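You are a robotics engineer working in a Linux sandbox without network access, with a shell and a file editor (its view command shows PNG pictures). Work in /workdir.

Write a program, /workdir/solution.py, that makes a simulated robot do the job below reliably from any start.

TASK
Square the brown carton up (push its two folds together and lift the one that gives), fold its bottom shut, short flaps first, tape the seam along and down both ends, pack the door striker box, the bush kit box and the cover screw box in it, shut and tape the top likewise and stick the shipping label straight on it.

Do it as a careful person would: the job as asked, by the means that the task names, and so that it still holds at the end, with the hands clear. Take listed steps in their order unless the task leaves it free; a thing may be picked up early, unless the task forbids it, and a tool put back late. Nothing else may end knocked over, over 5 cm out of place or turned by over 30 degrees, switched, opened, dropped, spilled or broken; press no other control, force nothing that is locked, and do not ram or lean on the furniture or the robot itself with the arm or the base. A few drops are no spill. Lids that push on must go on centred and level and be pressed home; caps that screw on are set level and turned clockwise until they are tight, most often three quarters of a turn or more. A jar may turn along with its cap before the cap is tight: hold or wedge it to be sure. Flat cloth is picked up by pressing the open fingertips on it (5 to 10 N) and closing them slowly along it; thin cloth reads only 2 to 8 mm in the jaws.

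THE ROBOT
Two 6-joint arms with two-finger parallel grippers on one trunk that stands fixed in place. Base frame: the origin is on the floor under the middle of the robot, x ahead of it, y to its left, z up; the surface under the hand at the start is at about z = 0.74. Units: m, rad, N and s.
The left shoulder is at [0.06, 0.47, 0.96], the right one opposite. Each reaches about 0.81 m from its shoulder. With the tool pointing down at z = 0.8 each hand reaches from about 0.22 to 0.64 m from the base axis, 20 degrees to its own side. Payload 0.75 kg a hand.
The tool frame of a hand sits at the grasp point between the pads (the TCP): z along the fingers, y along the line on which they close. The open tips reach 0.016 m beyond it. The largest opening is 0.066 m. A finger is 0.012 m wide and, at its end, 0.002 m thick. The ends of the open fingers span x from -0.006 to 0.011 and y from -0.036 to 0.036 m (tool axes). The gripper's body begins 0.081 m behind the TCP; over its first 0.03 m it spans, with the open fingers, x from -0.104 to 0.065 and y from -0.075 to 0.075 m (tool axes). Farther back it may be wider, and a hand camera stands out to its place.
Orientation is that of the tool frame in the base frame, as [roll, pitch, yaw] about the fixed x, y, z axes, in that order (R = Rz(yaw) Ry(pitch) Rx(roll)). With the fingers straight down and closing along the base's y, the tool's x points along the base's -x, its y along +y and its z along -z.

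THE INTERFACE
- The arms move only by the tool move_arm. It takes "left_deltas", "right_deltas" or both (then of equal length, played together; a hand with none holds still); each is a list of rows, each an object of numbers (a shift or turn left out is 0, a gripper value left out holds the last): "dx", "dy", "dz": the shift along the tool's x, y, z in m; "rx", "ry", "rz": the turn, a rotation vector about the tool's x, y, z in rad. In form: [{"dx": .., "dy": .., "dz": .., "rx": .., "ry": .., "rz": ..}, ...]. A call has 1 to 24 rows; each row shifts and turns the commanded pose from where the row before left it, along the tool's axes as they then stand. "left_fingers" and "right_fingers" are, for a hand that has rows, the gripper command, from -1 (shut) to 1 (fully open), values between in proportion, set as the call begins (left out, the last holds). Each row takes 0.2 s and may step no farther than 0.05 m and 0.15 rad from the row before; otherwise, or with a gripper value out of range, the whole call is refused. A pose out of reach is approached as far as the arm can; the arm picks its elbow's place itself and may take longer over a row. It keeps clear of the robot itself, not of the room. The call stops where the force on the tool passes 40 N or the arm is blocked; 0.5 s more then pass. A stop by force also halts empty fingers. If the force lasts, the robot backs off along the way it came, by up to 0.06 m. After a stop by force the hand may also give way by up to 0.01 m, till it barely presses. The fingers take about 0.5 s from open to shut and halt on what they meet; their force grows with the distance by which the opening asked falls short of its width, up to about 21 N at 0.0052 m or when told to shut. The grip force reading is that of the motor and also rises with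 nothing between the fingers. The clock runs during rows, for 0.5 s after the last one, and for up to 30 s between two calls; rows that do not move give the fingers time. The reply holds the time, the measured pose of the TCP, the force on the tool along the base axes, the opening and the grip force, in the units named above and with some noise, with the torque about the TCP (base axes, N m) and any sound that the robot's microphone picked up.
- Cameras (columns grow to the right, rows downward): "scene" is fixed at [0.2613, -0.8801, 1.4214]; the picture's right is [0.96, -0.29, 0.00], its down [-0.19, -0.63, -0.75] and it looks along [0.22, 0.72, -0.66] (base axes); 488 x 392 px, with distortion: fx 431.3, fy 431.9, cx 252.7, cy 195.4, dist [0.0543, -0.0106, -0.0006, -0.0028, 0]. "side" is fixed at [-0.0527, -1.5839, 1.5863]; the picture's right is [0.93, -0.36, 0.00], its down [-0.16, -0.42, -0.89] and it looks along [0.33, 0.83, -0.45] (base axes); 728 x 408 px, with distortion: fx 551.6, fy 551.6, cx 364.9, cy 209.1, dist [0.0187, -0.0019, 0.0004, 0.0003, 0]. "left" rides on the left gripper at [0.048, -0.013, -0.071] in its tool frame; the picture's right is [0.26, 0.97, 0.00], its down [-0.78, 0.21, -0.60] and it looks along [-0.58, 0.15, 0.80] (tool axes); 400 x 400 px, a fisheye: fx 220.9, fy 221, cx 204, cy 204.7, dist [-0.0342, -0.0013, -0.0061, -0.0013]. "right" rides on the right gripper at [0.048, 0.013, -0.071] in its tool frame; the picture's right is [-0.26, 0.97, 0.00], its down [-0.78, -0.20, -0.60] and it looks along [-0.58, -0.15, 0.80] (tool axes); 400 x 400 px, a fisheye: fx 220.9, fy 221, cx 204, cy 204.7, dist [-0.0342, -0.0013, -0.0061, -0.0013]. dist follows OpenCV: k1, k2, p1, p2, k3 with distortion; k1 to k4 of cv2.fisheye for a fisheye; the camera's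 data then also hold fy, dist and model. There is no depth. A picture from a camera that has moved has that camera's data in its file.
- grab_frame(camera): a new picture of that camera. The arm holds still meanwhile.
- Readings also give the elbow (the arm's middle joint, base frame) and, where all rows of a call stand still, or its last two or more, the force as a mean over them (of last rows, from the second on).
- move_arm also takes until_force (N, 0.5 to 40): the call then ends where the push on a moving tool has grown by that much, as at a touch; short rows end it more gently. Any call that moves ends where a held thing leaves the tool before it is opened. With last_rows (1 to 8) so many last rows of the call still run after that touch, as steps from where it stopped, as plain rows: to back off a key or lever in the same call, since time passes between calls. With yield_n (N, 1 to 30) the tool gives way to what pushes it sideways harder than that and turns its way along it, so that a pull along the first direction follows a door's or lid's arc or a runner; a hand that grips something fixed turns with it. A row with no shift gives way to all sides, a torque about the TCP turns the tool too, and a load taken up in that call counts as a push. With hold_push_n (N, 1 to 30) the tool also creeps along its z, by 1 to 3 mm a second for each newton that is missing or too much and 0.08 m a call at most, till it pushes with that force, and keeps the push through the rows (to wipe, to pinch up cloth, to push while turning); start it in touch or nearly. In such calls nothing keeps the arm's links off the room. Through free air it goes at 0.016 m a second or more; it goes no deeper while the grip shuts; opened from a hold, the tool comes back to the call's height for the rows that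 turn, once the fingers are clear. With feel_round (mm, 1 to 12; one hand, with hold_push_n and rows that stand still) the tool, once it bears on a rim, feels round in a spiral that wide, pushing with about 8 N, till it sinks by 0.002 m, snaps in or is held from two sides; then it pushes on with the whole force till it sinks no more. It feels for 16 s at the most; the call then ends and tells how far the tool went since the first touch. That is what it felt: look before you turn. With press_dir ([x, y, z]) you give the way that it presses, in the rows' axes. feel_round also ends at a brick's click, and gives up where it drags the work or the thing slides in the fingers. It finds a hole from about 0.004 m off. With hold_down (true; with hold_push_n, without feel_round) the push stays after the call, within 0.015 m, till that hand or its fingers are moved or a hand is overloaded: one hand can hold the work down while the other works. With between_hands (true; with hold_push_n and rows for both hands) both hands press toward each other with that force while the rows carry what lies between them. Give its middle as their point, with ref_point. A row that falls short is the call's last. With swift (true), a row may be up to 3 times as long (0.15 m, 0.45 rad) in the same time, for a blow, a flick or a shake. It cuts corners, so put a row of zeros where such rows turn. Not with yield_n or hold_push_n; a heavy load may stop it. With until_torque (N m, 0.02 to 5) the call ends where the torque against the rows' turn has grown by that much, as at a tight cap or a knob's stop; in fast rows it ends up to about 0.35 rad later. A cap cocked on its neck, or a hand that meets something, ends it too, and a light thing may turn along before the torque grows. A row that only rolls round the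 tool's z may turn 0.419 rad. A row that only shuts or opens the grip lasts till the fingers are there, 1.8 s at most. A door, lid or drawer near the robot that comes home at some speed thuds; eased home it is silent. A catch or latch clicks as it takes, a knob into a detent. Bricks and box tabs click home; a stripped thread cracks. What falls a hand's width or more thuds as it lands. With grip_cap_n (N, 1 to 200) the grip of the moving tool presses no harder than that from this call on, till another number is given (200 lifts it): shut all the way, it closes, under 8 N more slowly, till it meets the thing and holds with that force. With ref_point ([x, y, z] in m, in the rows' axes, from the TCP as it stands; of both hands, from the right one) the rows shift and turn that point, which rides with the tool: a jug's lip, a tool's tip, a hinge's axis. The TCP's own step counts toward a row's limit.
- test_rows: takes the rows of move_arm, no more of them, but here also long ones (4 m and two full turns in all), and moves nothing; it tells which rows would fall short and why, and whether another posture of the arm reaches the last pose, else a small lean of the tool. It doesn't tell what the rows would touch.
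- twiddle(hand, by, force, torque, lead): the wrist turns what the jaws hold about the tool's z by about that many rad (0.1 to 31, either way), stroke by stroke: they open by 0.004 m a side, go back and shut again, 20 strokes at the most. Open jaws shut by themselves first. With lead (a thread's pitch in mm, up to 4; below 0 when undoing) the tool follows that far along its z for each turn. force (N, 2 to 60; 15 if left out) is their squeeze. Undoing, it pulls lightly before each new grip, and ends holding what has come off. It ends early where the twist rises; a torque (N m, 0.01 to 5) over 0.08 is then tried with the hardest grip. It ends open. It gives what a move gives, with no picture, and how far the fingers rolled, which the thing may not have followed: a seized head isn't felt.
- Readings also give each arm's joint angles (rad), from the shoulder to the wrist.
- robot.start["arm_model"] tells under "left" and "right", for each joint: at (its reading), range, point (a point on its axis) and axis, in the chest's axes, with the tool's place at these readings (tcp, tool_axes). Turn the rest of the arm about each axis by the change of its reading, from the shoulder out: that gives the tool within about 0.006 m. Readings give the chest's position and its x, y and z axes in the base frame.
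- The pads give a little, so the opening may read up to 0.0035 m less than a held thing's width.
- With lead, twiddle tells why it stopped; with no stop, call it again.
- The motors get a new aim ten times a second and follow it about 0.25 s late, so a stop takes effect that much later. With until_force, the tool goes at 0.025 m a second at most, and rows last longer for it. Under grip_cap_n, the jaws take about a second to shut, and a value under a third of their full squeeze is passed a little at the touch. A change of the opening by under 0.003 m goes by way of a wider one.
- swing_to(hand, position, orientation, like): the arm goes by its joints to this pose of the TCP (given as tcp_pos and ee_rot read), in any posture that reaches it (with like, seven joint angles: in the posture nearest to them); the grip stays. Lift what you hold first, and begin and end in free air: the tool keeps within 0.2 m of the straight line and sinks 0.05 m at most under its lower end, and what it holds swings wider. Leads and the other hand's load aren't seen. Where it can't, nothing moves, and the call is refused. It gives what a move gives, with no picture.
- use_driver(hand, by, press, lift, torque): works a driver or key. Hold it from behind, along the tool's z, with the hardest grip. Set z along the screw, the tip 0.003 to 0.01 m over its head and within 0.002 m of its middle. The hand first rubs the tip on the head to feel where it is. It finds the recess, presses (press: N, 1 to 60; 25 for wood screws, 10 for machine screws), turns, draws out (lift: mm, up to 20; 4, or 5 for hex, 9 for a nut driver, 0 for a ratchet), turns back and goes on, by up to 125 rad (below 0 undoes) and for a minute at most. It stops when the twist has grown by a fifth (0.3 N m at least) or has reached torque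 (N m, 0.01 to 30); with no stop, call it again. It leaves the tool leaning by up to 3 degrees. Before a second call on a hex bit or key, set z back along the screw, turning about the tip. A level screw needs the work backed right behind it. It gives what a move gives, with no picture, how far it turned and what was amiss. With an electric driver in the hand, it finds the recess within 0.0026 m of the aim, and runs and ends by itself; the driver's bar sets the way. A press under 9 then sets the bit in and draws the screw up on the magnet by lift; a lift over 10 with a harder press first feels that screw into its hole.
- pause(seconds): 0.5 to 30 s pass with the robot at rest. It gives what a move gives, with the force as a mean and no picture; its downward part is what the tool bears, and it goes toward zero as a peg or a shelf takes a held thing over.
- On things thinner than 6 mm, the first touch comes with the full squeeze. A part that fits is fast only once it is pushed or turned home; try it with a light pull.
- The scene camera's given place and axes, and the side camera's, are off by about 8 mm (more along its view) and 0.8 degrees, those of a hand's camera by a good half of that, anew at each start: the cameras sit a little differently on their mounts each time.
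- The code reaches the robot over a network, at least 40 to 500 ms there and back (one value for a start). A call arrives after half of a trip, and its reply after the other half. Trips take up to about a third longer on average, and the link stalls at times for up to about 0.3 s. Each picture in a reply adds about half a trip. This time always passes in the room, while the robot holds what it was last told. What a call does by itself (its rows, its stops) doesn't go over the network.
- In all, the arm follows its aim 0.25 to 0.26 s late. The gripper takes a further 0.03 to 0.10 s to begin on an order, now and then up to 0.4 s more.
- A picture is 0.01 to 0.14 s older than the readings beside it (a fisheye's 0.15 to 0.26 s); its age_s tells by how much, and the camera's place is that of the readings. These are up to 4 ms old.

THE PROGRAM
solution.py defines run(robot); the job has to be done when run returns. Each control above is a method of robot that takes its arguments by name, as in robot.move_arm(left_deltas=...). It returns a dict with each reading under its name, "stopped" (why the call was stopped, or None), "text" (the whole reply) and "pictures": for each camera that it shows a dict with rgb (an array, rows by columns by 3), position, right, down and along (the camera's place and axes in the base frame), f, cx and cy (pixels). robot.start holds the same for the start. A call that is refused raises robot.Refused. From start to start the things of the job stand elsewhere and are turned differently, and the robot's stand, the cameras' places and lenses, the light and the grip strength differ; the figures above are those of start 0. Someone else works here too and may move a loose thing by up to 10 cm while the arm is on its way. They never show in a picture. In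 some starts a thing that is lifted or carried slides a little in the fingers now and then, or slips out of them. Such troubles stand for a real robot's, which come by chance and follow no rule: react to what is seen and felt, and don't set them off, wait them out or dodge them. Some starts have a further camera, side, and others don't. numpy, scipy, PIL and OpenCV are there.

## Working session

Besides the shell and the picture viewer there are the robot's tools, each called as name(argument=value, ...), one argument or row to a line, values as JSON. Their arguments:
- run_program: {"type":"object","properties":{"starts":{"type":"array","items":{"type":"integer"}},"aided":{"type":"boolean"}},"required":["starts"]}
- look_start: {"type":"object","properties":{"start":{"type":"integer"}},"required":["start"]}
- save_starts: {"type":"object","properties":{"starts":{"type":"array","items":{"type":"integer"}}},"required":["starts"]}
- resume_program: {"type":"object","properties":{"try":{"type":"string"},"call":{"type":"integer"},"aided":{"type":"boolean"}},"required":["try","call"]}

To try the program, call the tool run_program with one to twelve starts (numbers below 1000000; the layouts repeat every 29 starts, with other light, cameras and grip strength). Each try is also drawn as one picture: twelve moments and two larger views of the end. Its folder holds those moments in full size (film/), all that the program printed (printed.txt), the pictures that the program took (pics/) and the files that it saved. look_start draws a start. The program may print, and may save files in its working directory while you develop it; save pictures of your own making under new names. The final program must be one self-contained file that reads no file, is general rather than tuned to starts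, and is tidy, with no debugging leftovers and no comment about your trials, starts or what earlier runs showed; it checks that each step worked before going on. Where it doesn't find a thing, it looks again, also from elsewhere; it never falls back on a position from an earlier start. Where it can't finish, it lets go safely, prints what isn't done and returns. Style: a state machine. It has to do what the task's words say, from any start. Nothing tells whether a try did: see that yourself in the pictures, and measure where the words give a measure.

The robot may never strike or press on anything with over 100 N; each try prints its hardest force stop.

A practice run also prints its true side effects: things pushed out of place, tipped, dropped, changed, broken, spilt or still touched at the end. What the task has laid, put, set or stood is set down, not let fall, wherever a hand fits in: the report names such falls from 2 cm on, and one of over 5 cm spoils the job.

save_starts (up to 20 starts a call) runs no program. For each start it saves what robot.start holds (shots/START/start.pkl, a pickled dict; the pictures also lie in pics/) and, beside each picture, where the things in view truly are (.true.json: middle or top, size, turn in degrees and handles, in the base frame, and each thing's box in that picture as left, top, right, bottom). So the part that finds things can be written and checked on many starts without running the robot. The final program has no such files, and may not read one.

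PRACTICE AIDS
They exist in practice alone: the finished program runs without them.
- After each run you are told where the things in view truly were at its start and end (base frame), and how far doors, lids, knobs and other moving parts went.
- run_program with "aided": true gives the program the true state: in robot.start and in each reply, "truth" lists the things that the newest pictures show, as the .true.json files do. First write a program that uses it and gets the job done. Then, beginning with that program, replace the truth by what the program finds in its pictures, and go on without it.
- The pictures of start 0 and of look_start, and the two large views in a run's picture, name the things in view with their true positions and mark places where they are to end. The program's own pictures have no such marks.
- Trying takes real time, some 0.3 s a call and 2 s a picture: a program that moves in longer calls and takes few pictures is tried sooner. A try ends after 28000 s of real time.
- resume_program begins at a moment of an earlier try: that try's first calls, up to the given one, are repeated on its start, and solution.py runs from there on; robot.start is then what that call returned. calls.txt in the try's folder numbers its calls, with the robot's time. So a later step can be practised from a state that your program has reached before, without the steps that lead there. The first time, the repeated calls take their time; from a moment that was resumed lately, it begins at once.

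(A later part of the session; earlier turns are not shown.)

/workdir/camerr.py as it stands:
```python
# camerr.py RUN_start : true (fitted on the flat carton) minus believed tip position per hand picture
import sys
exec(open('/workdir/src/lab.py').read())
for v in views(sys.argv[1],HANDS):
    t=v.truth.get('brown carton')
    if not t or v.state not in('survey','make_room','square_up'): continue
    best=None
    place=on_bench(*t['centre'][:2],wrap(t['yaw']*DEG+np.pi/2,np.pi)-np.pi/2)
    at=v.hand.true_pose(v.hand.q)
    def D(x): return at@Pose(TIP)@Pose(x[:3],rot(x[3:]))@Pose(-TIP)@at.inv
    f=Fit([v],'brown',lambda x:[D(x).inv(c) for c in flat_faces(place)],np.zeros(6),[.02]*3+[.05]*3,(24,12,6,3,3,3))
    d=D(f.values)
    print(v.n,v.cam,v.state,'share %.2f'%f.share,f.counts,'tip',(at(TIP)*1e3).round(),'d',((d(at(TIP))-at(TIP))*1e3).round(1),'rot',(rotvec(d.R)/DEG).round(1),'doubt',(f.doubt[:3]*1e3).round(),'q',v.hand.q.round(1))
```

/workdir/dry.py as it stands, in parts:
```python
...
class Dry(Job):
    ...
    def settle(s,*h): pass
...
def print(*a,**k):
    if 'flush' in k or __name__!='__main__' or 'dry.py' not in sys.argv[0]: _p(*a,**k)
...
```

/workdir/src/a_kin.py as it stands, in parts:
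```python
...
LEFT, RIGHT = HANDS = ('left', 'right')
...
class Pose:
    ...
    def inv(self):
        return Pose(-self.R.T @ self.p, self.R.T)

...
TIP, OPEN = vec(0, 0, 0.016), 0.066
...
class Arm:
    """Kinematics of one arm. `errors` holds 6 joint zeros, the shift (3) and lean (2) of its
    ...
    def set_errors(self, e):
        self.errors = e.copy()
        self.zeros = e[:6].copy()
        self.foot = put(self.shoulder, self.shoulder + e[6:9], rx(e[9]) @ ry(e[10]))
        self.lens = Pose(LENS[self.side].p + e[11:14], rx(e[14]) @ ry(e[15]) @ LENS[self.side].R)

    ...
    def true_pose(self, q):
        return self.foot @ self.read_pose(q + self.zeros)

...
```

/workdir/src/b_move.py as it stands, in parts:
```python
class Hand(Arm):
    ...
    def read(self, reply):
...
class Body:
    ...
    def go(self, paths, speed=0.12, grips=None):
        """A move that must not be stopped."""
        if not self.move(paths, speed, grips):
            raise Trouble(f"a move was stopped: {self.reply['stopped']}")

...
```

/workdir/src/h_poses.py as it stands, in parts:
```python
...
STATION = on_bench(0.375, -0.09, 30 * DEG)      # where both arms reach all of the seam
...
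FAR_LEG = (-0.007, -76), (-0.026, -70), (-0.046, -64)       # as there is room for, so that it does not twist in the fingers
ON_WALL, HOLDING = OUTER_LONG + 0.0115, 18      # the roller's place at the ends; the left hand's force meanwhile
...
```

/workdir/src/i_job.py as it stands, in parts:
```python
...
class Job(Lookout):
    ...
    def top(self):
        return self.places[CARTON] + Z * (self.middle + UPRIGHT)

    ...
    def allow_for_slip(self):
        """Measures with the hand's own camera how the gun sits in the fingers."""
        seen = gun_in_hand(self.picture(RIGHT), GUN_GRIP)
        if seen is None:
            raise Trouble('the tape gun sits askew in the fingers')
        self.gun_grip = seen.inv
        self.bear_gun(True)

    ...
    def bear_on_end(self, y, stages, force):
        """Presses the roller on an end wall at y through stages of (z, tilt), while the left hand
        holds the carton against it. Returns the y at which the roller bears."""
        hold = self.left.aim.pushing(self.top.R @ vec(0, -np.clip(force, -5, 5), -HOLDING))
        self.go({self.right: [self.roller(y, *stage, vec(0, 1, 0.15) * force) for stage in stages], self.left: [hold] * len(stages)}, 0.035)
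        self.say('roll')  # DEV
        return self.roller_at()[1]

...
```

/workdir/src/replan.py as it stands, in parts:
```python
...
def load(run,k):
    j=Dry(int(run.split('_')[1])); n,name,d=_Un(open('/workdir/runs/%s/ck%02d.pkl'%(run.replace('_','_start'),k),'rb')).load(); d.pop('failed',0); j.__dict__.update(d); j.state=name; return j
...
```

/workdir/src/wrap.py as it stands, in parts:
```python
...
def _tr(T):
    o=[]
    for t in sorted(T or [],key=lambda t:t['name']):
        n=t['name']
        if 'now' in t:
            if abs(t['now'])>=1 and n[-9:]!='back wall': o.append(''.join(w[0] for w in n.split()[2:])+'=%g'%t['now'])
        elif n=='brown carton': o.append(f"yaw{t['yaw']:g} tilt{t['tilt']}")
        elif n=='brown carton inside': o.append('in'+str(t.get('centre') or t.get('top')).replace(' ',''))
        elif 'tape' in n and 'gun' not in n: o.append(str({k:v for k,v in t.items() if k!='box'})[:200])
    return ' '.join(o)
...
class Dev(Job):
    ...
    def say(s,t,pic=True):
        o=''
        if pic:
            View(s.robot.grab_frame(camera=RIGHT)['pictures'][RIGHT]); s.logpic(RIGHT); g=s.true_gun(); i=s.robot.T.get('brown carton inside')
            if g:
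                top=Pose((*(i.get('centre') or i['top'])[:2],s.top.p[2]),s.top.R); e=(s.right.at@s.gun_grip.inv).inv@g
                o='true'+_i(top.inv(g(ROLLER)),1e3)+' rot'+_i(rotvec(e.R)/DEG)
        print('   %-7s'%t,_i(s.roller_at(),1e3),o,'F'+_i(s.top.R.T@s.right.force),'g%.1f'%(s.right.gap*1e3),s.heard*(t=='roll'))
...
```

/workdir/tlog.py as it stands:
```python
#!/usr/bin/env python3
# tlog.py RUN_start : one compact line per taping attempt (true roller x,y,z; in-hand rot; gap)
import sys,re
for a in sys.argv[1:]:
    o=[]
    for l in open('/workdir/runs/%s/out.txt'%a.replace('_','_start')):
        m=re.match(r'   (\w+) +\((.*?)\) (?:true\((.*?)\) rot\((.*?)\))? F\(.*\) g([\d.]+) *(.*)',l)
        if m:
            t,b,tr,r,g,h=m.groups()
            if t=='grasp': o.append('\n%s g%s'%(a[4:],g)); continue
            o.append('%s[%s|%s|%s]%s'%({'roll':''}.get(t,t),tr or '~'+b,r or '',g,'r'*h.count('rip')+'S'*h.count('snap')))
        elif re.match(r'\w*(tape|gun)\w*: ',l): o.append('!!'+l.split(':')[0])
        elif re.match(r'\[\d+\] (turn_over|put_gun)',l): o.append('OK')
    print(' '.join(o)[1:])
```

```bash
cd /workdir; ./tapes.py 097
```

```text
(no output)
```

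View /workdir/v/m.png

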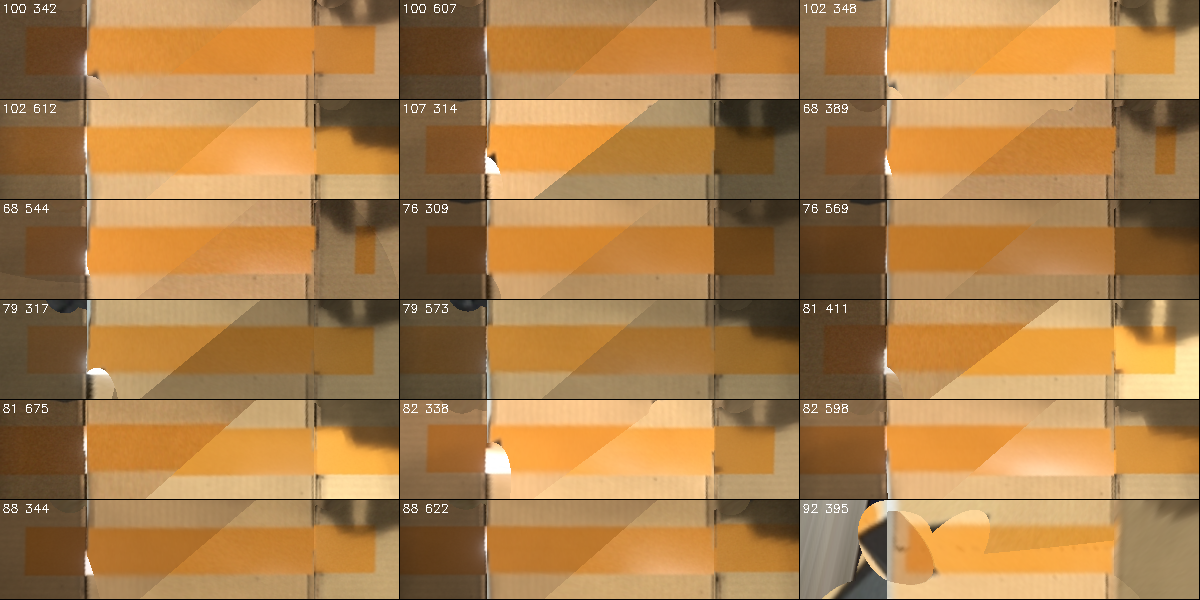

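```bash
cd /workdir && export OMP_NUM_THREADS=1 && ./pv.py 097_92 6 0.66 tape_far_end; sed -n '/^def gun_on_seam/,/^$/p;/^def side_hold/,/^$/p;/^def seam_hold/,/^$/p' src/h_poses.py; grep -n "^ROLLER\|ROLLER =\|ROLLER," src/*.py | head -3; sed -n '/^def gun_faces/,/^$/p' src/e_shapes.py; grep -h -A1 "take_gun #" runs/097*/out.txt | grep -o "[bf][bt]f=[0-9.]* f[bt]f=[0-9.]*" | tr '\n' ';'
```

```text
def seam_hold(top, angle, off=0.0, force=0.0):
    """One open finger of the left hand on the far flap; when that is shut, the other is on the near flap."""
    hinge = Pose((MID_WIDE, 0.07, -0.002), ry(-angle * DEG))
    pose = top @ put(TIP + Y * 0.034, hinge(0.002 + 0.005 * angle / 90 + off, 0, 0.044), aim(-90, 56))
    return pose.pushing(-force * top.R @ hinge.R @ X)

def side_hold(top):
    return top @ put(TIP, (0.055, 0.03, 0.001), aim(-150, 45))

def gun_on_seam(top, y, z, tilt):
    """The gun with its roller over the seam; `tilt` leans its nose from straight down toward +y."""
    return top @ put(ROLLER, (0, y, z), rx(tilt * DEG) @ axes(-X, x=-Z))

src/e_shapes.py:13:HUB, ROLLER, GUN_HEIGHT = vec(0.036, 0.009, 0), vec(0.141, -0.051, 0.001), 0.029
src/h_poses.py:147:    return top @ put(ROLLER, (0, y, z), rx(tilt * DEG) @ axes(-X, x=-Z))
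def gun_faces(gun):
    """The red parts of the tape gun: its hub and its handle."""
    return [gun(disc(HUB + Z * 0.025, 0.037))] + cuboid(gun @ Pose((-0.0885, -0.018, -0.015)), (0.125, 0.02, 0.03))

bbf=87.4 fbf=88.6;btf=85.2 fbf=90;bbf=83.7 fbf=85.4;btf=85.7 fbf=90;bbf=87 fbf=88.4;btf=87.1 fbf=90;btf=90 fbf=90;bbf=85.4 fbf=87;bbf=89.7 fbf=90.1;bbf=90.3 fbf=90.1;bbf=89.6 fbf=89.6;bbf=88.3 fbf=89.3;btf=89.4 fbf=90;bbf=86.2 fbf=86.9;btf=86.9 fbf=90;bbf=86.6 fbf=87.5;btf=85.5 fbf=90;btf=87.3 fbf=89.9;bbf=86.8 fbf=87.7;btf=85.7 fbf=90;bbf=83.5 fbf=85.4;bbf=78.3 fbf=81;bbf=89.6 fbf=89.1;
```

View /workdir/v/m.png

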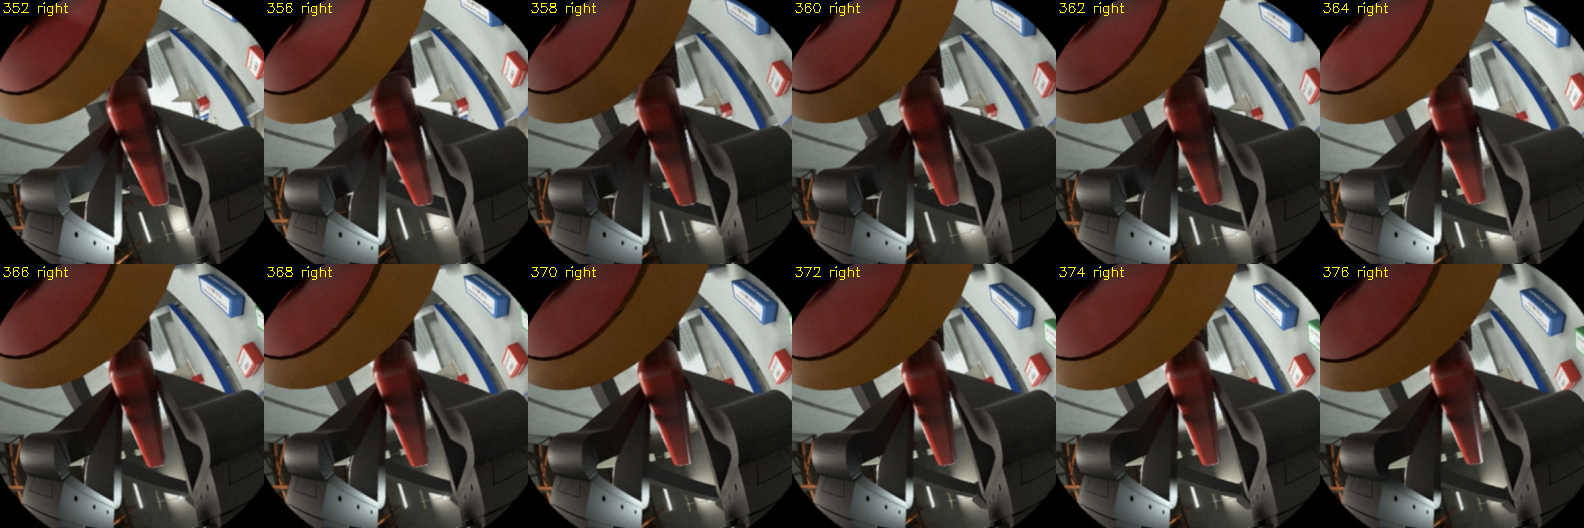

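```bash
cd /workdir && export OMP_NUM_THREADS=1 && ls runs/097_start92/film | tr '\n' ' '; cat > far.py <<'E'
# far.py RUN_start [state] : per picture in a taping state: carton's true place and the left tip in the carton's frame
import sys
exec(open('/workdir/src/lab.py').read())
for r in sys.argv[2:]:
  for l in pickle.load(open('/workdir/runs/%s/log.pkl'%r.replace('_','_start'),'rb')):
    if l['kind']!='pic' or not any(s in l['state'] for s in sys.argv[1].split(',')): continue
    T={t['name']:t for t in l['truth'] or []}; c=T.get('brown carton'); i=T.get('brown carton inside')
    h=Arm(LEFT); h.set_errors(l['errors'][LEFT]); tip=h.true_pose(l['q'][LEFT])(TIP)
    print(r,l['n'],l['state'][5:9],c and (c['yaw'],c['tilt']),i and (i.get('centre') or i['top']),'ltip',(STATION.inv(tip)*1e3).round(),[t['now'] for n,t in sorted(T.items()) if 'flap' in n and t['now']>20])
E
python3 far.py tape_ 097_92 | head -30;  python3 far.py tape_ 097_107 | head -14
```

```text
00_0s.png 01_43s.png 02_97s.png 03_160s.png 04_251s.png 05_352s.png 06_430s.png 07_503s.png 08_567s.png 09_657s.png 10_710s.png 11_721s.png 097_92 331 near (-59.0, 90) [0.379, -0.091, 0.911] ltip [  5.  66. 192.] [76.4, 79.6, 89.3, 89.1]
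097_92 333 near (-59.0, 90) [0.379, -0.091, 0.911] ltip [  5.  66. 192.] [76.4, 79.6, 89.3, 89.1]
097_92 335 near (-59.0, 90) [0.379, -0.091, 0.911] ltip [  5.  66. 191.] [76.3, 79.5, 89.3, 89.1]
097_92 339 seam (-59.0, 90) [0.379, -0.091, 0.911] ltip [  5.  66. 192.] [76.5, 79.6, 89.3, 89.2]
097_92 341 seam (-59.0, 90) [0.379, -0.091, 0.911] ltip [  5.  68. 186.] [87.3, 87.3, 89.6, 89.6]
097_92 343 seam (-59.0, 90) [0.379, -0.091, 0.911] ltip [  5.  68. 185.] [89.9, 89.4, 89.7, 89.7]
097_92 348 seam (-59.0, 90) [0.377, -0.087, 0.913] ltip [ 64.  25. 186.] [90.0, 89.4, 89.7, 89.7]
097_92 352 far_ (-59.0, 90) [0.379, -0.091, 0.911] ltip [ 64.  25. 184.] [89.9, 89.5, 89.7, 89.7]
097_92 356 far_ (-59.0, 90) [0.379, -0.091, 0.911] ltip [ 64.  25. 184.] [89.9, 89.4, 89.7, 89.7]
097_92 358 far_ (-54.0, 90) [0.388, -0.098, 0.911] ltip [ 63.  26. 184.] [89.9, 89.4, 89.7, 89.7]
097_92 360 far_ (-53.0, 90) [0.39, -0.1, 0.911] ltip [ 63.  26. 184.] [89.9, 89.4, 89.7, 89.7]
097_92 362 far_ (-49.0, 90) [0.4, -0.108, 0.911] ltip [ 63.  26. 184.] [89.9, 89.4, 89.7, 89.7]
097_92 364 far_ (-48.0, 90) [0.405, -0.112, 0.911] ltip [ 63.  26. 184.] [89.9, 89.4, 89.7, 89.7]
097_92 366 far_ (-43.0, 90) [0.417, -0.118, 0.911] ltip [ 63.  26. 184.] [89.9, 89.4, 89.7, 89.7]
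097_92 368 far_ (-42.0, 90) [0.419, -0.12, 0.911] ltip [ 63.  26. 184.] [89.9, 89.4, 89.7, 89.7]
097_92 370 far_ (-40.0, 90) [0.428, -0.123, 0.911] ltip [ 64.  26. 184.] [89.9, 89.4, 89.7, 89.7]
097_92 372 far_ (-36.0, 90) [0.439, -0.128, 0.911] ltip [ 64.  26. 184.] [89.8, 89.3, 89.7, 89.7]
097_92 374 far_ (-35.0, 90) [0.442, -0.128, 0.911] ltip [ 64.  26. 184.] [89.8, 89.3, 89.7, 89.7]
097_92 376 far_ (-29.0, 90) [0.458, -0.127, 0.911] ltip [ 64.  26. 184.] [89.8, 89.3, 89.7, 89.7]
097_92 434 near (-28.0, 90) [0.461, -0.129, 0.911] ltip [ 89. -23. 184.] [89.4, 88.9, 89.6, 89.7]
097_92 435 near (-28.0, 90) [0.461, -0.129, 0.911] ltip [ 89. -23. 184.] [89.4, 88.9, 89.6, 89.7]
097_92 437 near (-28.0, 90) [0.461, -0.129, 0.911] ltip [ 89. -22. 184.] [89.4, 88.8, 89.6, 89.7]
097_92 439 near (-28.0, 90) [0.461, -0.129, 0.911] ltip [ 89. -23. 184.] [89.4, 88.8, 89.6, 89.7]
097_107 265 near (-60.0, 90) [0.366, -0.089, 0.911] ltip [  3.  69. 183.] [89.8, 90.3, 90.0, 90.0]
097_107 267 near (-60.0, 90) [0.366, -0.089, 0.911] ltip [  2.  69. 183.] [90.2, 90.3, 90.0, 90.0]
097_107 269 near (-59.0, 90) [0.366, -0.089, 0.911] ltip [  2.  69. 183.] [90.3, 90.3, 90.0, 90.0]
097_107 273 seam (-59.0, 90) [0.366, -0.089, 0.911] ltip [  2.  69. 183.] [90.3, 90.3, 90.0, 90.0]
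097_107 275 seam (-59.0, 90) [0.366, -0.089, 0.911] ltip [  2.  69. 183.] [90.3, 90.3, 90.0, 90.0]
097_107 277 seam (-59.0, 90) [0.366, -0.089, 0.911] ltip [  2.  69. 183.] [90.3, 90.3, 90.0, 90.0]
097_107 282 seam (-59.0, 90) [0.366, -0.089, 0.911] ltip [ 56.  32. 185.] [90.3, 90.3, 90.0, 90.0]
097_107 285 far_ (-59.0, 90) [0.366, -0.089, 0.911] ltip [ 56.  32. 185.] [90.3, 90.3, 90.0, 90.0]
097_107 289 far_ (-59.0, 90) [0.366, -0.089, 0.911] ltip [ 56.  32. 185.] [90.3, 90.2, 90.0, 90.0]
097_107 291 far_ (-59.0, 90) [0.366, -0.089, 0.911] ltip [ 55.  33. 185.] [90.3, 90.2, 90.0, 90.0]
097_107 293 far_ (-59.0, 90) [0.366, -0.09, 0.911] ltip [ 54.  33. 185.] [90.3, 90.2, 90.0, 90.0]
097_107 295 far_ (-59.0, 90) [0.366, -0.09, 0.911] ltip [ 54.  33. 185.] [90.3, 90.2, 90.0, 90.0]
097_107 555 near (-60.0, 90) None ltip [  7.  70. 110.] [90.0, 90.0, 89.2, 89.7, 89.7]
097_107 557 near (-60.0, 90) None ltip [  7.  70. 110.] [90.0, 90.0, 89.2, 89.7, 89.7]
```

```bash
cd /workdir && for f in runs/09[0-7]*/out.txt runs/08[3-9]*/out.txt; do if grep -q "stopped in row" $f; then echo $f; grep -E "stopped in row|snap" $f | grep "^  #" | sed 's/the commanded.*//' | cut -c1-190 | head -7; fi; done | head -70; sed -n '/def travel/,/def enter/p' src/d_room.py | head -70; sed -n '/def recover/,$p' src/i_job.py
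```

```text
runs/094_start38/out.txt
  #333 L701 r(346,-619,765)e(36,39,123)F(0,0,-3)g0.0 stopped in row 12 (right hand): the held thing left the tool; 
runs/095_start38/out.txt
  #333 L701 r(347,-618,765)e(34,38,119)F(-2,0,-3)g0.0 stopped in row 13 (right hand): the held thing left the tool; 
runs/096_start72/out.txt
  #345 L603 r(268,91,1042)e(0,0,-12)F(0,10,-6)g21.8 l(416,-30,931)e(1,1,6)F(4,-3,18)g2.9 heard: snap
  #353 L680 r(475,-552,850)e(23,43,72)F(-1,0,-4)g0.0 heard: thud stopped in row 13 (right hand): the held thing left the tool; 
  #866 L603 r(281,99,970)e(3,-2,-10)F(-2,10,-10)g22.3 l(425,-26,858)e(0,1,5)F(-1,1,17)g3.8 heard: snap, rip, snap
runs/096_start77/out.txt
  #325 L603 r(275,98,1041)e(4,-1,-5)F(-1,10,-5)g22.1 l(417,-27,931)e(1,1,4)F(3,-2,17)g3.8 heard: snap
  #364 L402 l(313,190,872)e(5,-60,-40)F(0,0,0)g65.9 r(367,-190,872)e(-10,62,-42)F(0,0,-1)g3.8 stopped in row 24 (left hand): the force on the tool passed its limit at 40 N (the readings are 
runs/097_start68/out.txt
  #368 L590 r(242,135,1049)e(0,-1,-1)F(0,-8,-4)g25.0 l(411,-29,931)e(2,0,5)F(2,-1,17)g2.8 heard: snap
  #463 L629 r(438,-199,1123)e(-1,2,-2)F(0,-1,3)g21.8 heard: snap, rip
  #490 L590 r(234,139,953)e(8,-2,-2)F(-2,10,-4)g27.8 l(413,-28,931)e(0,0,5)F(2,-3,16)g2.9 heard: snap
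  #497 L665 r(565,-414,1042)e(-3,1,0)F(3,-1,0)g0.0 heard: rip, snap stopped in row 17 (right hand): the held thing left the tool; 
  #622 L669 r(485,-550,848)e(0,-5,7)F(1,0,-1)g0.0 stopped in row 17 (right hand): the held thing left the tool; 
runs/097_start92/out.txt
  #293 L561 r(484,-551,849)e(53,-31,-24)F(-2,2,1)g0.0 stopped in row 13 (right hand): the held thing left the tool; 
  #340 L629 r(441,-202,1123)e(-1,3,1)F(1,0,6)g21.6 heard: snap, rip
  #377 L590 r(263,92,1046)e(17,-5,-5)F(1,7,-7)g22.4 l(414,-28,931)e(8,3,4)F(-2,1,2)g2.0 heard: snap
  #433 L605 r(724,-263,968)e(19,-16,-48)F(-11,-1,-1)g22.0 stopped in row 5 (right hand): the force on the tool passed its limit at 40 N (the readings are from after the stop); 
runs/083_start44/out.txt
  #293 L587 r(404,-125,1123)e(2,-1,-1)F(-1,-4,2)g21.7 heard: snap, rip, rip, rip
  #301 L649 r(589,-396,1078)e(-1,-2,-2)F(-6,1,-5)g21.7 heard: snap
  #341 L587 r(409,-123,1123)e(1,-2,-1)F(-2,-5,0)g19.6 heard: snap, rip, rip, rip
  #349 L649 r(594,-395,1078)e(-2,-2,-1)F(-6,2,-4)g19.6 heard: snap
  #387 L587 r(404,-125,1123)e(3,2,-1)F(-1,-5,1)g21.7 heard: snap, rip, rip, rip
  #395 L649 r(590,-397,1079)e(-3,0,-4)F(-6,0,-4)g21.7 heard: snap
  #439 L653 r(466,-546,852)e(294,40,-36)F(-8,2,0)g22.0 stopped in row 4 (right hand): the force on the tool passed its limit at 40 N (the readings are from after the stop); 
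runs/083_start51/out.txt
  #80 L200 l(343,240,853)e(-46,-194,-7)F(0,1,0)g0.0 stopped in row 1 (left hand): the held thing left the tool; 
  #374 L639 r(275,104,1047)e(11,-4,-1)F(-1,9,-7)g21.4 heard: snap
  #598 L610 r(455,-191,1054)e(1,6,1)F(0,0,2)g21.8 heard: snap, rip
  #637 L649 r(573,-394,1006)e(-144,251,56)F(3,5,-7)g21.8 heard: snap
  #704 L610 r(459,-192,1054)e(-1,6,0)F(1,0,1)g21.8 heard: snap, rip
  #719 L639 r(281,106,976)e(13,-4,-5)F(1,9,-7)g23.4 heard: snap
  #778 L587 r(539,-329,959)e(-6,16,-1)F(6,-3,-9)g23.4 heard: snap, rip, snap, rip
runs/086_start32/out.txt
  #79 L201 l(480,317,841)e(-156,-296,-5)F(-1,2,1)g0.0 stopped in row 1 (left hand): the held thing left the tool; 
  #310 L602 r(275,96,1042)e(7,1,-7)F(-1,10,-7)g22.4 l(418,-27,931)e(2,0,5)F(3,-3,16)g2.4 heard: snap
runs/086_start38/out.txt
  #275 L602 r(259,95,1041)e(3,-2,-1)F(-1,10,-7)g21.8 l(408,-25,931)e(1,1,4)F(4,-4,16)g3.7 heard: snap
  #283 L680 r(485,-549,849)e(27,53,95)F(-1,0,-4)g0.0 heard: thud stopped in row 11 (right hand): the held thing left the tool; 
    def travel(self, goals):
        """Brings hands to postures through free air; a hand that is in the way goes to rest."""
        goals, rested = dict(goals), False
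        while goals:
            for hand in list(goals):
                way = self.route(hand, goals[hand], self.shape(self.other(hand)))
                if way:
                    if np.abs(goals.pop(hand) - hand.goal).max() > 1e-3:
                        self.run_way(hand, way)
                    break
            else:
                other = self.other(hand)
                way = None if rested or other.busy else self.route(other, self.rest[other], self.shape(hand))
                if not way:
                    raise Trouble(f'the {hand.side} arm finds no free way')
                self.run_way(other, way)
                rested = True

    def entries(self, paths, touching=()):
        goals = {hand: self.entry(hand, poses, touching, least=-0.02)[0] for hand, poses in paths.items()}
        if any(q is None for q in goals.values()):
            raise Trouble('the work is out of reach')
        return goals

    def enter(self, paths, touching=(), gaps=None):
    def recover(self):
        """Frees the hands, finds what was lost and chooses the state from which to try again."""
        failed = self.failed
        if self.gun_lifted and self.right.gap > 0.012:
            return self.lay_gun_down
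        self.gun_lifted = False
        if failed in (self.take_gun, self.tape_near_end, self.tape_seam, self.tape_far_end, self.cut_tape, self.lay_gun_down, self.right_gun):
            self.let_go([self.right])
            return self.right_gun if self.gun_home else self.take_gun
        self.let_go(self.both)
        for name in (GUN, *BOXES):
            if self.room.get(name) == [] and name not in self.packed:
                self.sight(name)
        if failed in (self.make_room, self.square_up):
            self.sight(FLAT_CARTON)
            return self.make_room
        if failed in (self.break_creases, self.fold_short_flaps, self.fold_long_flaps):
            return self.set_at_station
        return {self.check_tape: self.take_gun, self.lay_label: self.take_label}.get(failed, failed)

    def give_up(self):
        if self.gun_lifted:
            with suppress(Exception):
                self.lay_gun_down()
        with suppress(Exception):
            self.let_go(self.both)
            self.stand_back()

    def step(self, state):
        name = state.__name__
        self.visits[name] += 1
        if self.visits[name] > 16 or self.setbacks[name] > 3:
            return self.give_up
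        try:
            return state()
        except Exception as trouble:
            print(f'{name}: {trouble}')
            self.trouble()  # DEV
            self.setbacks[name] += 1
            if state != self.recover:
                self.failed = state
            return self.recover

    def run(self):
        state = self.survey
        while state:
            state = self.step(state)
        print(f"Not done: {', '.join(self.goals)}." if self.goals else 'The job is done.')


def run(robot):
    Job(robot).run()
```

```bash
cd /workdir && ./tlog.py 097_76 097_79 097_81 097_82 097_88 097_100 097_102 | sed -E 's/up\[[^]]*\]//; s/land.*round/ ROUND/; s/\|[0-9.]+\]/]/g; s/\|-?[0-9]+,-?[0-9]+,/|/g'; grep -n "platform\|'stand'\|'bench'" src/d_room.py src/g_look.py | head; sed -n '/^def arm_shape/,/^$/p;/^HAND_BALLS/,/^$/p' src/d_room.py
```

```text
76 g21.6  [0,-126,-46|0] [2,-127,-48|1] [1,-126,-47|0]r [1,-125,-8|1]rr [-2,-129,-8|2]rr  ROUND[1,125,-12|-1] [-1,127,-19|-2]r [-1,126,-31|-2]r [0,126,-52|-2]r [4,129,-57|-5]r [6,137,-56|-5]r [1,160,-57|-5]r [2,188,-56|-5]r [3,230,-55|-5]rS [3,242,-56|-5]rS OK 
76 g21.6  [1,-126,-44|0]r [0,-124,0|1]rr [-1,-128,-3|1]rr  ROUND[-2,129,-4|0] [-4,126,-11|-1]r [-2,125,-28|-1]r [-3,126,-49|-2]r [-2,130,-56|-4]rrSS [-2,143,-48|-3]rrSS OK
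79 g21.7  [4,-127,-44|0] [5,-127,-46|0]r [4,-127,-8|1]rr [1,-128,-6|1]rr  ROUND[1,127,-9|0] [0,125,-14|-1]r [3,124,-25|-1] [2,124,-26|-1]r [4,124,-45|-1]r [1,126,-50|-2]rS [0,141,-45|-2]rS OK 
79 g21.7  [4,-128,-46|0]r [4,-127,-4|1]rr [1,-129,-5|1]rr  ROUND[-2,128,-5|0] [-2,125,-11|-1]r [-2,127,-32|-2]r [-1,125,-50|-1]r [-1,129,-56|-4]rrSS [2,140,-49|-4]rrSS OK
81 g21.7  [6,-129,-43|0]r [8,-128,-19|5]rr [6,-131,-17|5]rr  ROUND[-4,131,-9|-1] [-3,123,-17|-3]r [-1,124,-34|-4]r [0,122,-56|-4]r [4,131,-58|-9]r [5,134,-55|-8]r [1,168,-51|-8]r [0,198,-51|-8]r [-1,237,-50|-8]rS [-2,249,-49|-8]rS OK 
81 g21.7  [4,-129,-43|1] [4,-129,-43|1] [4,-128,-42|1]r [3,-129,-13|4]rr [3,-134,-10|4]rr  ROUND[-2,127,-7|-1] [-4,122,-15|-2]r [-5,124,-43|-5] [-4,124,-53|-8]r [-5,123,-73|-10]rS OK
82 g21.6  [-1,-130,-41|-1]r [-2,-131,-5|1]rr [-2,-134,-5|1]rr  ROUND[-8,130,-11|0] [-7,123,-17|-1]r [-8,123,-31|-1]r [-9,122,-50|-1]r [-6,125,-55|-3]rS [-11,147,-50|-3]rS OK 
82 g21.6  [0,-129,-46|0]r [0,-130,-6|1]rr [0,-133,-6|1]rr  ROUND[-4,127,-8|0] [-7,123,-17|-1]r [-7,123,-35|-1]r [-7,122,-53|-1]rrS OK
88 g21.8  [0,-129,-43|0]r [-3,-129,-27|7]rr [-2,-132,-27|8]rr  ROUND[-6,129,-17|-1] [-4,124,-17|-2]r [-4,123,-36|-5]r [-3,124,-64|-7]r [1,136,-58|-9]r [4,136,-53|-9]r [-5,172,-50|-9]r [-2,204,-50|-9]r [-3,242,-51|-9]rS [-3,254,-50|-9]rS OK 
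88 g21.8  [-3,-129,-43|1] [-6,-129,-43|1]r [-4,-128,-23|6]rr [-5,-131,-22|7]rr  ROUND[-7,130,-15|0] [-7,125,-14|-1]r [-6,126,-47|-6] [-5,124,-53|-8]r [-9,125,-78|-11]rS OK
100 g21.6  [4,-129,-45|0]r [4,-129,-16|4]rr [2,-129,-16|4]rr  ROUND[2,128,-9|0] [2,123,-10|-1]r [1,124,-28|-1]r [1,124,-47|-1]r [4,127,-54|-4]rS [0,150,-47|-5]rS OK 
100 g21.6  [2,-130,-47|1] [1,-129,-46|0] [2,-129,-46|1]r [2,-130,-7|1]rr [2,-135,-8|1]rr  ROUND[-1,128,-8|0] [-3,124,-15|-1]r [-5,124,-33|-1]r [-3,124,-57|-2]rrS OK
102 g21.7  [1,-129,-42|0]r [0,-129,-5|1]rr [1,-133,-6|1]rr  ROUND[-2,128,-8|0] [-3,125,-15|-2]r [0,124,-29|-2]r [-1,123,-49|-1]r [-2,127,-55|-4]rS [-3,145,-48|-4]rS OK 
102 g21.7  [1,-129,-45|0]r [-1,-129,-8|2]rr [-3,-131,-6|1]rr  ROUND[0,129,-10|0] [0,124,-15|-1]r [0,125,-34|-1]r [0,124,-51|-1]r [0,129,-58|-4]rrSS [1,141,-51|-4]rrSS OK
src/d_room.py:55:        return self.distance(block.footprint(), ('bench', *but))
src/d_room.py:58:FURNITURE = {'bench': [Block(Pose((0.62, 0, 0)), (0.8, 3, BENCH))],
src/d_room.py:60:             'stand': [Block(Pose((-0.02, 0, 0.76)), (0.43, 1.24, 0.072))]
src/g_look.py:48:                    and self.room.distance(rod(lens, target, 0, 12)[:-2], ('bench', 'unseen', *but)) > 0.005:
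def arm_shape(arm, q, gap=OPEN, held=np.zeros((0, 4))):
    elbow, wrist, _, tool = arm.chain(q + arm.zeros)
    finger = FINGER + (0, gap / 2, 0, 0)
    hand = balls(tool, np.vstack([PALM, finger, finger * (1, -1, 1, 1), held]))
    return balls(arm.foot, np.vstack([rod(arm.shoulder, elbow, 0.05, 7), rod(elbow, wrist, 0.042, 8), hand]))
```

```bash
cd /workdir
grep "^\[" runs/097_start68/out.txt | sed -n 12,26p; cat hook.py | head -30; cat mk.py | head -40
```

```text
[12] fold_long_flaps #210 t340 r302
[13] take_gun #245 t404 r358
[14] trouble #280
[15] recover #280 t454 r415
[16] lay_gun_down #280 t454 r415
[17] take_gun #289 t471 r432
[18] tape_near_end #306 t500 r466
[19] tape_seam #321 t512 r484
[20] tape_far_end #334 t536 r511
[21] cut_tape #361 t558 r545
[22] lay_gun_down #371 t568 r561
[23] check_tape #384 t597 r592
[24] trouble #405
[25] recover #405 t619 r612
[26] take_gun #410 t625 r615
    def drop(s):
        r=s.right; r.start_afresh(); h,a,b=map(float,CFG['drop'].split(','))
        gun=r.aim@s.gun_grip.inv
        s.go({r:[r.aim+Z*h,gun@put(HUB,HUB,rx(-a*DEG)@rz(b*DEG))@s.gun_grip+Z*h]}); s.grip({r:OPEN}); r.carry()
        s.go({r:r.aim@Pose(-Z*0.08)},0.2); s.gun_lifted=False; return s.recover
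    faked=0
    def sight_fallen_gun(s):
        p,r=super().sight_fallen_gun()
        if r is HUB_UP and p.near(CLEARING,.04,25) and not s.faked: s.faked=1; return p@Pose(-Y*.036),HUB_DOWN
        return p,r
#!/usr/bin/env python3
# mk.py [from=RUN:K] [stop=state,..] [v=state,..] [at=state] [fails=N] [hook=file] | final
import sys,glob,shutil,re
cfg=dict(a.split('=') for a in sys.argv[1:] if '=' in a)
F=sorted(glob.glob('/workdir/src/[a-z]_*.py')); S=[open(f).read() for f in F]; src=''.join(S)
if 'final' not in sys.argv:
    l0=''.join(S[:-1]).count('\n')
    src+=f'\nCFG={cfg!r}; LINE0={l0}; LINE1={src.count(chr(10))}'+open('/workdir/src/wrap.py').read().replace('HOOK',open('/workdir/'+cfg['hook']).read() if 'hook' in cfg else '')
else: src=re.sub(r'.*# DEV\n','',src)
compile(src,'solution.py','exec'); open('/workdir/solution.py','w').write(src)
if 'from' in cfg:
    r,k=cfg['from'].split(':'); d,=glob.glob(f'/workdir/runs/{r.replace("_","_start")}'+('' if '_' in r else '_*'))
    shutil.copy(f'{d}/ck{int(k):02d}.pkl','/workdir/resume.pkl'); print(d.split('/')[-1],[l for l in open(d+'/out.txt') if l.startswith(f'[{k}]')])
print('built',src.count('\n'),'lines')
```

```bash
cd /workdir && cat > hook.py <<'E'
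    def tape_far_end(self):
        right, roller, wall, level = self.right, self.roller, ON_WALL, FAR_LEG[0][1]
        self.go({right: [roller(0.103, 0.026, -5), roller(0.108, 0.028, level), roller(wall + 0.006, 0.026, level)]}, 0.06)
        self.allow_for_slip()
        self.go({right: roller(wall + 0.006, *FAR_LEG[0])}, 0.04)
        self.settle(right)
        self.say('round'); print(self.reply['right_grip_force'], self.reply['left_grip_force'])
        self.bear_on_end(wall, [FAR_LEG[0]], -1)
        for stage in FAR_LEG:
            self.heard=''
            for d,f in ((0.008,4),(0.016,4),(0.024,5),(0.03,7)):
                self.go({right: roller(wall + d, *stage)}, 0.06)
                self.go({right: roller(wall, *stage, -Y*f)}, 0.25)
                print(d,f,end=''); self.say('roll')
                if 'rip' in self.heard: break
        return None
E
./mk.py from=097_68:20 hook=hook.py
```

```text
097_start68 ['[20] tape_far_end #334 t536 r511\n']
built 2556 lines
```

resume_program(
  try="097_start68",
  call=334,
  aided=true,
)

```text
start 68: the program ran to its end; ended at 568 s after 36 calls; force stops 0; side effects: sp carton back bottom is still touched; sp gun is still touched; picture: runs/098_start68/film.png
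truly, at the start (base frame, m): brown carton middle [0.377, -0.143, 0.742], turned -95.0 degrees; door striker box middle [0.345, 0.22, 0.761], turned -132.0 degrees; brown carton inside top [0.333, -0.139, 0.818], turned -95.0 degrees; bush kit box middle [0.414, 0.053, 0.758], turned 33.0 degrees; cover screw box middle [0.561, 0.041, 0.755], turned -4.0 degrees; shipping label middle [0.648, 0.117, 0.815], turned -89.0 degrees; brown carton left wall middle [0.38, -0.108, 0.748], turned to 2.0 degrees (shut 90.0, open 0.0); brown carton left top flap middle [0.465, -0.115, 0.748], turned to 0.0 degrees (shut 90.0, open 0.0); brown carton front top flap middle [0.466, -0.15, 0.742], turned to 0.0 degrees (shut 90.0, open 0.0); brown carton left bottom flap middle [0.295, -0.101, 0.748], turned to 0.0 degrees (shut 90.0, open 0.0); brown carton front bottom flap middle [0.289, -0.136, 0.742], turned to 0.0 degrees (shut 90.0, open 0.0); brown carton back wall middle [0.365, -0.292, 0.751], turned to 178.0 degrees (shut 90.0, open 0.0); brown carton back top flap middle [0.453, -0.3, 0.751], turned to 0.0 degrees (shut 90.0, open 0.0); brown carton back bottom flap middle [0.276, -0.285, 0.751], turned to 0.0 degrees (shut 90.0, open 0.0); brown carton right wall middle [0.362, -0.328, 0.744], turned to 2.0 degrees (shut 90.0, open 0.0); brown carton right top flap middle [0.447, -0.335, 0.744], turned to -0.0 degrees (shut 90.0, open 0.0)
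truly, at the end (base frame, m): brown carton middle [0.309, -0.132, 0.866], turned -59.0 degrees; door striker box middle [0.345, 0.22, 0.761], turned -132.0 degrees; brown carton inside top [0.375, -0.093, 0.911], turned -59.0 degrees; bush kit box middle [0.482, 0.26, 0.758], turned -82.0 degrees; cover screw box middle [0.52, 0.136, 0.755], turned -90.0 degrees; shipping label middle [0.648, 0.117, 0.815], turned -89.0 degrees; brown carton back bottom flap middle [0.411, -0.079, 0.917], turned to 90.3 degrees (shut 90.0, open 0.0); red tape gun middle [0.281, 0.099, 0.967], turned -64.0 degrees; brown carton left bottom flap middle [0.338, -0.033, 0.913], turned to 90.0 degrees (shut 90.0, open 0.0); brown carton back wall middle [0.444, -0.059, 0.866], turned to 92.3 degrees (shut 90.0, open 0.0); brown carton front bottom flap middle [0.341, -0.113, 0.917], turned to 90.2 degrees (shut 90.0, open 0.0); brown carton left wall middle [0.32, 0.001, 0.866], turned to 87.7 degrees (shut 90.0, open 0.0); brown carton right bottom flap middle [0.415, -0.158, 0.913], turned to 90.0 degrees (shut 90.0, open 0.0); brown carton back top flap middle [0.444, -0.059, 0.778], turned to -0.7 degrees (shut 90.0, open 0.0); brown carton right wall middle [0.433, -0.192, 0.866], turned to 87.7 degrees (shut 90.0, open 0.0); brown carton left top flap middle [0.32, 0.001, 0.781], turned to 0.0 degrees (shut 90.0, open 0.0)
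truly, parts that move: brown carton left wall turns from 90 (shut) to 0 (open) degrees: 2 at the start, 2 to 129.6 on the way, 87.7 at the end; brown carton left top flap turns from 90 (shut) to 0 (open) degrees: 0 at the start, 0 to 0 on the way, 0 at the end; brown carton front top flap turns from 90 (shut) to 0 (open) degrees: 0 at the start, 0 to 1.9 on the way, 1.9 at the end; brown carton left bottom flap turns from 90 (shut) to 0 (open) degrees: 0 at the start, 0 to 127.2 on the way, 90 at the end; brown carton front bottom flap turns from 90 (shut) to 0 (open) degrees: 0 at the start, -0.2 to 90.3 on the way, 90.2 at the end; brown carton back wall turns from 90 (shut) to 0 (open) degrees: 178 at the start, 50.4 to 178 on the way, 92.3 at the end; brown carton back top flap turns from 90 (shut) to 0 (open) degrees: 0 at the start, -1 to 0.7 on the way, -0.7 at the end; brown carton back bottom flap turns from 90 (shut) to 0 (open) degrees: 0 at the start, -0.3 to 90.3 on the way, 90.3 at the end
```

```bash
cd /workdir && cat runs/098*/out.txt | cut -c1-200
```

```text
[20] tape_far_end #334 t536 r0
   in hand 0.88 [ 2.2 -1.5  0.4 -0.4  0.5  0. ]
   round   (1,131,-9) true(-3,132,-7) rot(0,-2,0) F(0,0,-2) g21.8 
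20.7 0.0
   roll    (0,123,-15) true(-3,124,-14) rot(1,-2,0) F(5,10,-8) g21.8  rip, rip, rip rip
0.008 4   roll    (2,119,-16) true(-1,123,-20) rot(1,-1,-2) F(4,12,-7) g22.2  rip
0.008 4   roll    (3,117,-32) true(0,123,-39) rot(1,-1,-3) F(5,11,-7) g22.3 
0.016 4   roll    (3,115,-33) true(1,122,-43) rot(1,-1,-4) F(5,11,-8) g22.8 
0.024 5   roll    (4,112,-32) true(3,123,-48) rot(1,-1,-6) F(5,10,-7) g23.0 
0.03 7   roll    (7,108,-33) true(4,123,-52) rot(1,-1,-7) F(4,11,-8) g23.4 
0.008 4   roll    (5,114,-53) true(4,128,-70) rot(1,-1,-7) F(5,8,-7) g23.4 
0.016 4   roll    (5,110,-53) true(1,127,-71) rot(0,-1,-8) F(5,8,-8) g23.4 
0.024 5   roll    (7,108,-52) true(4,124,-71) rot(0,-1,-8) F(5,8,-7) g23.4 
0.03 7   roll    (8,105,-52) true(8,124,-72) rot(1,-1,-8) F(5,9,-6) g23.8 
END t568 r42 left: 7
```

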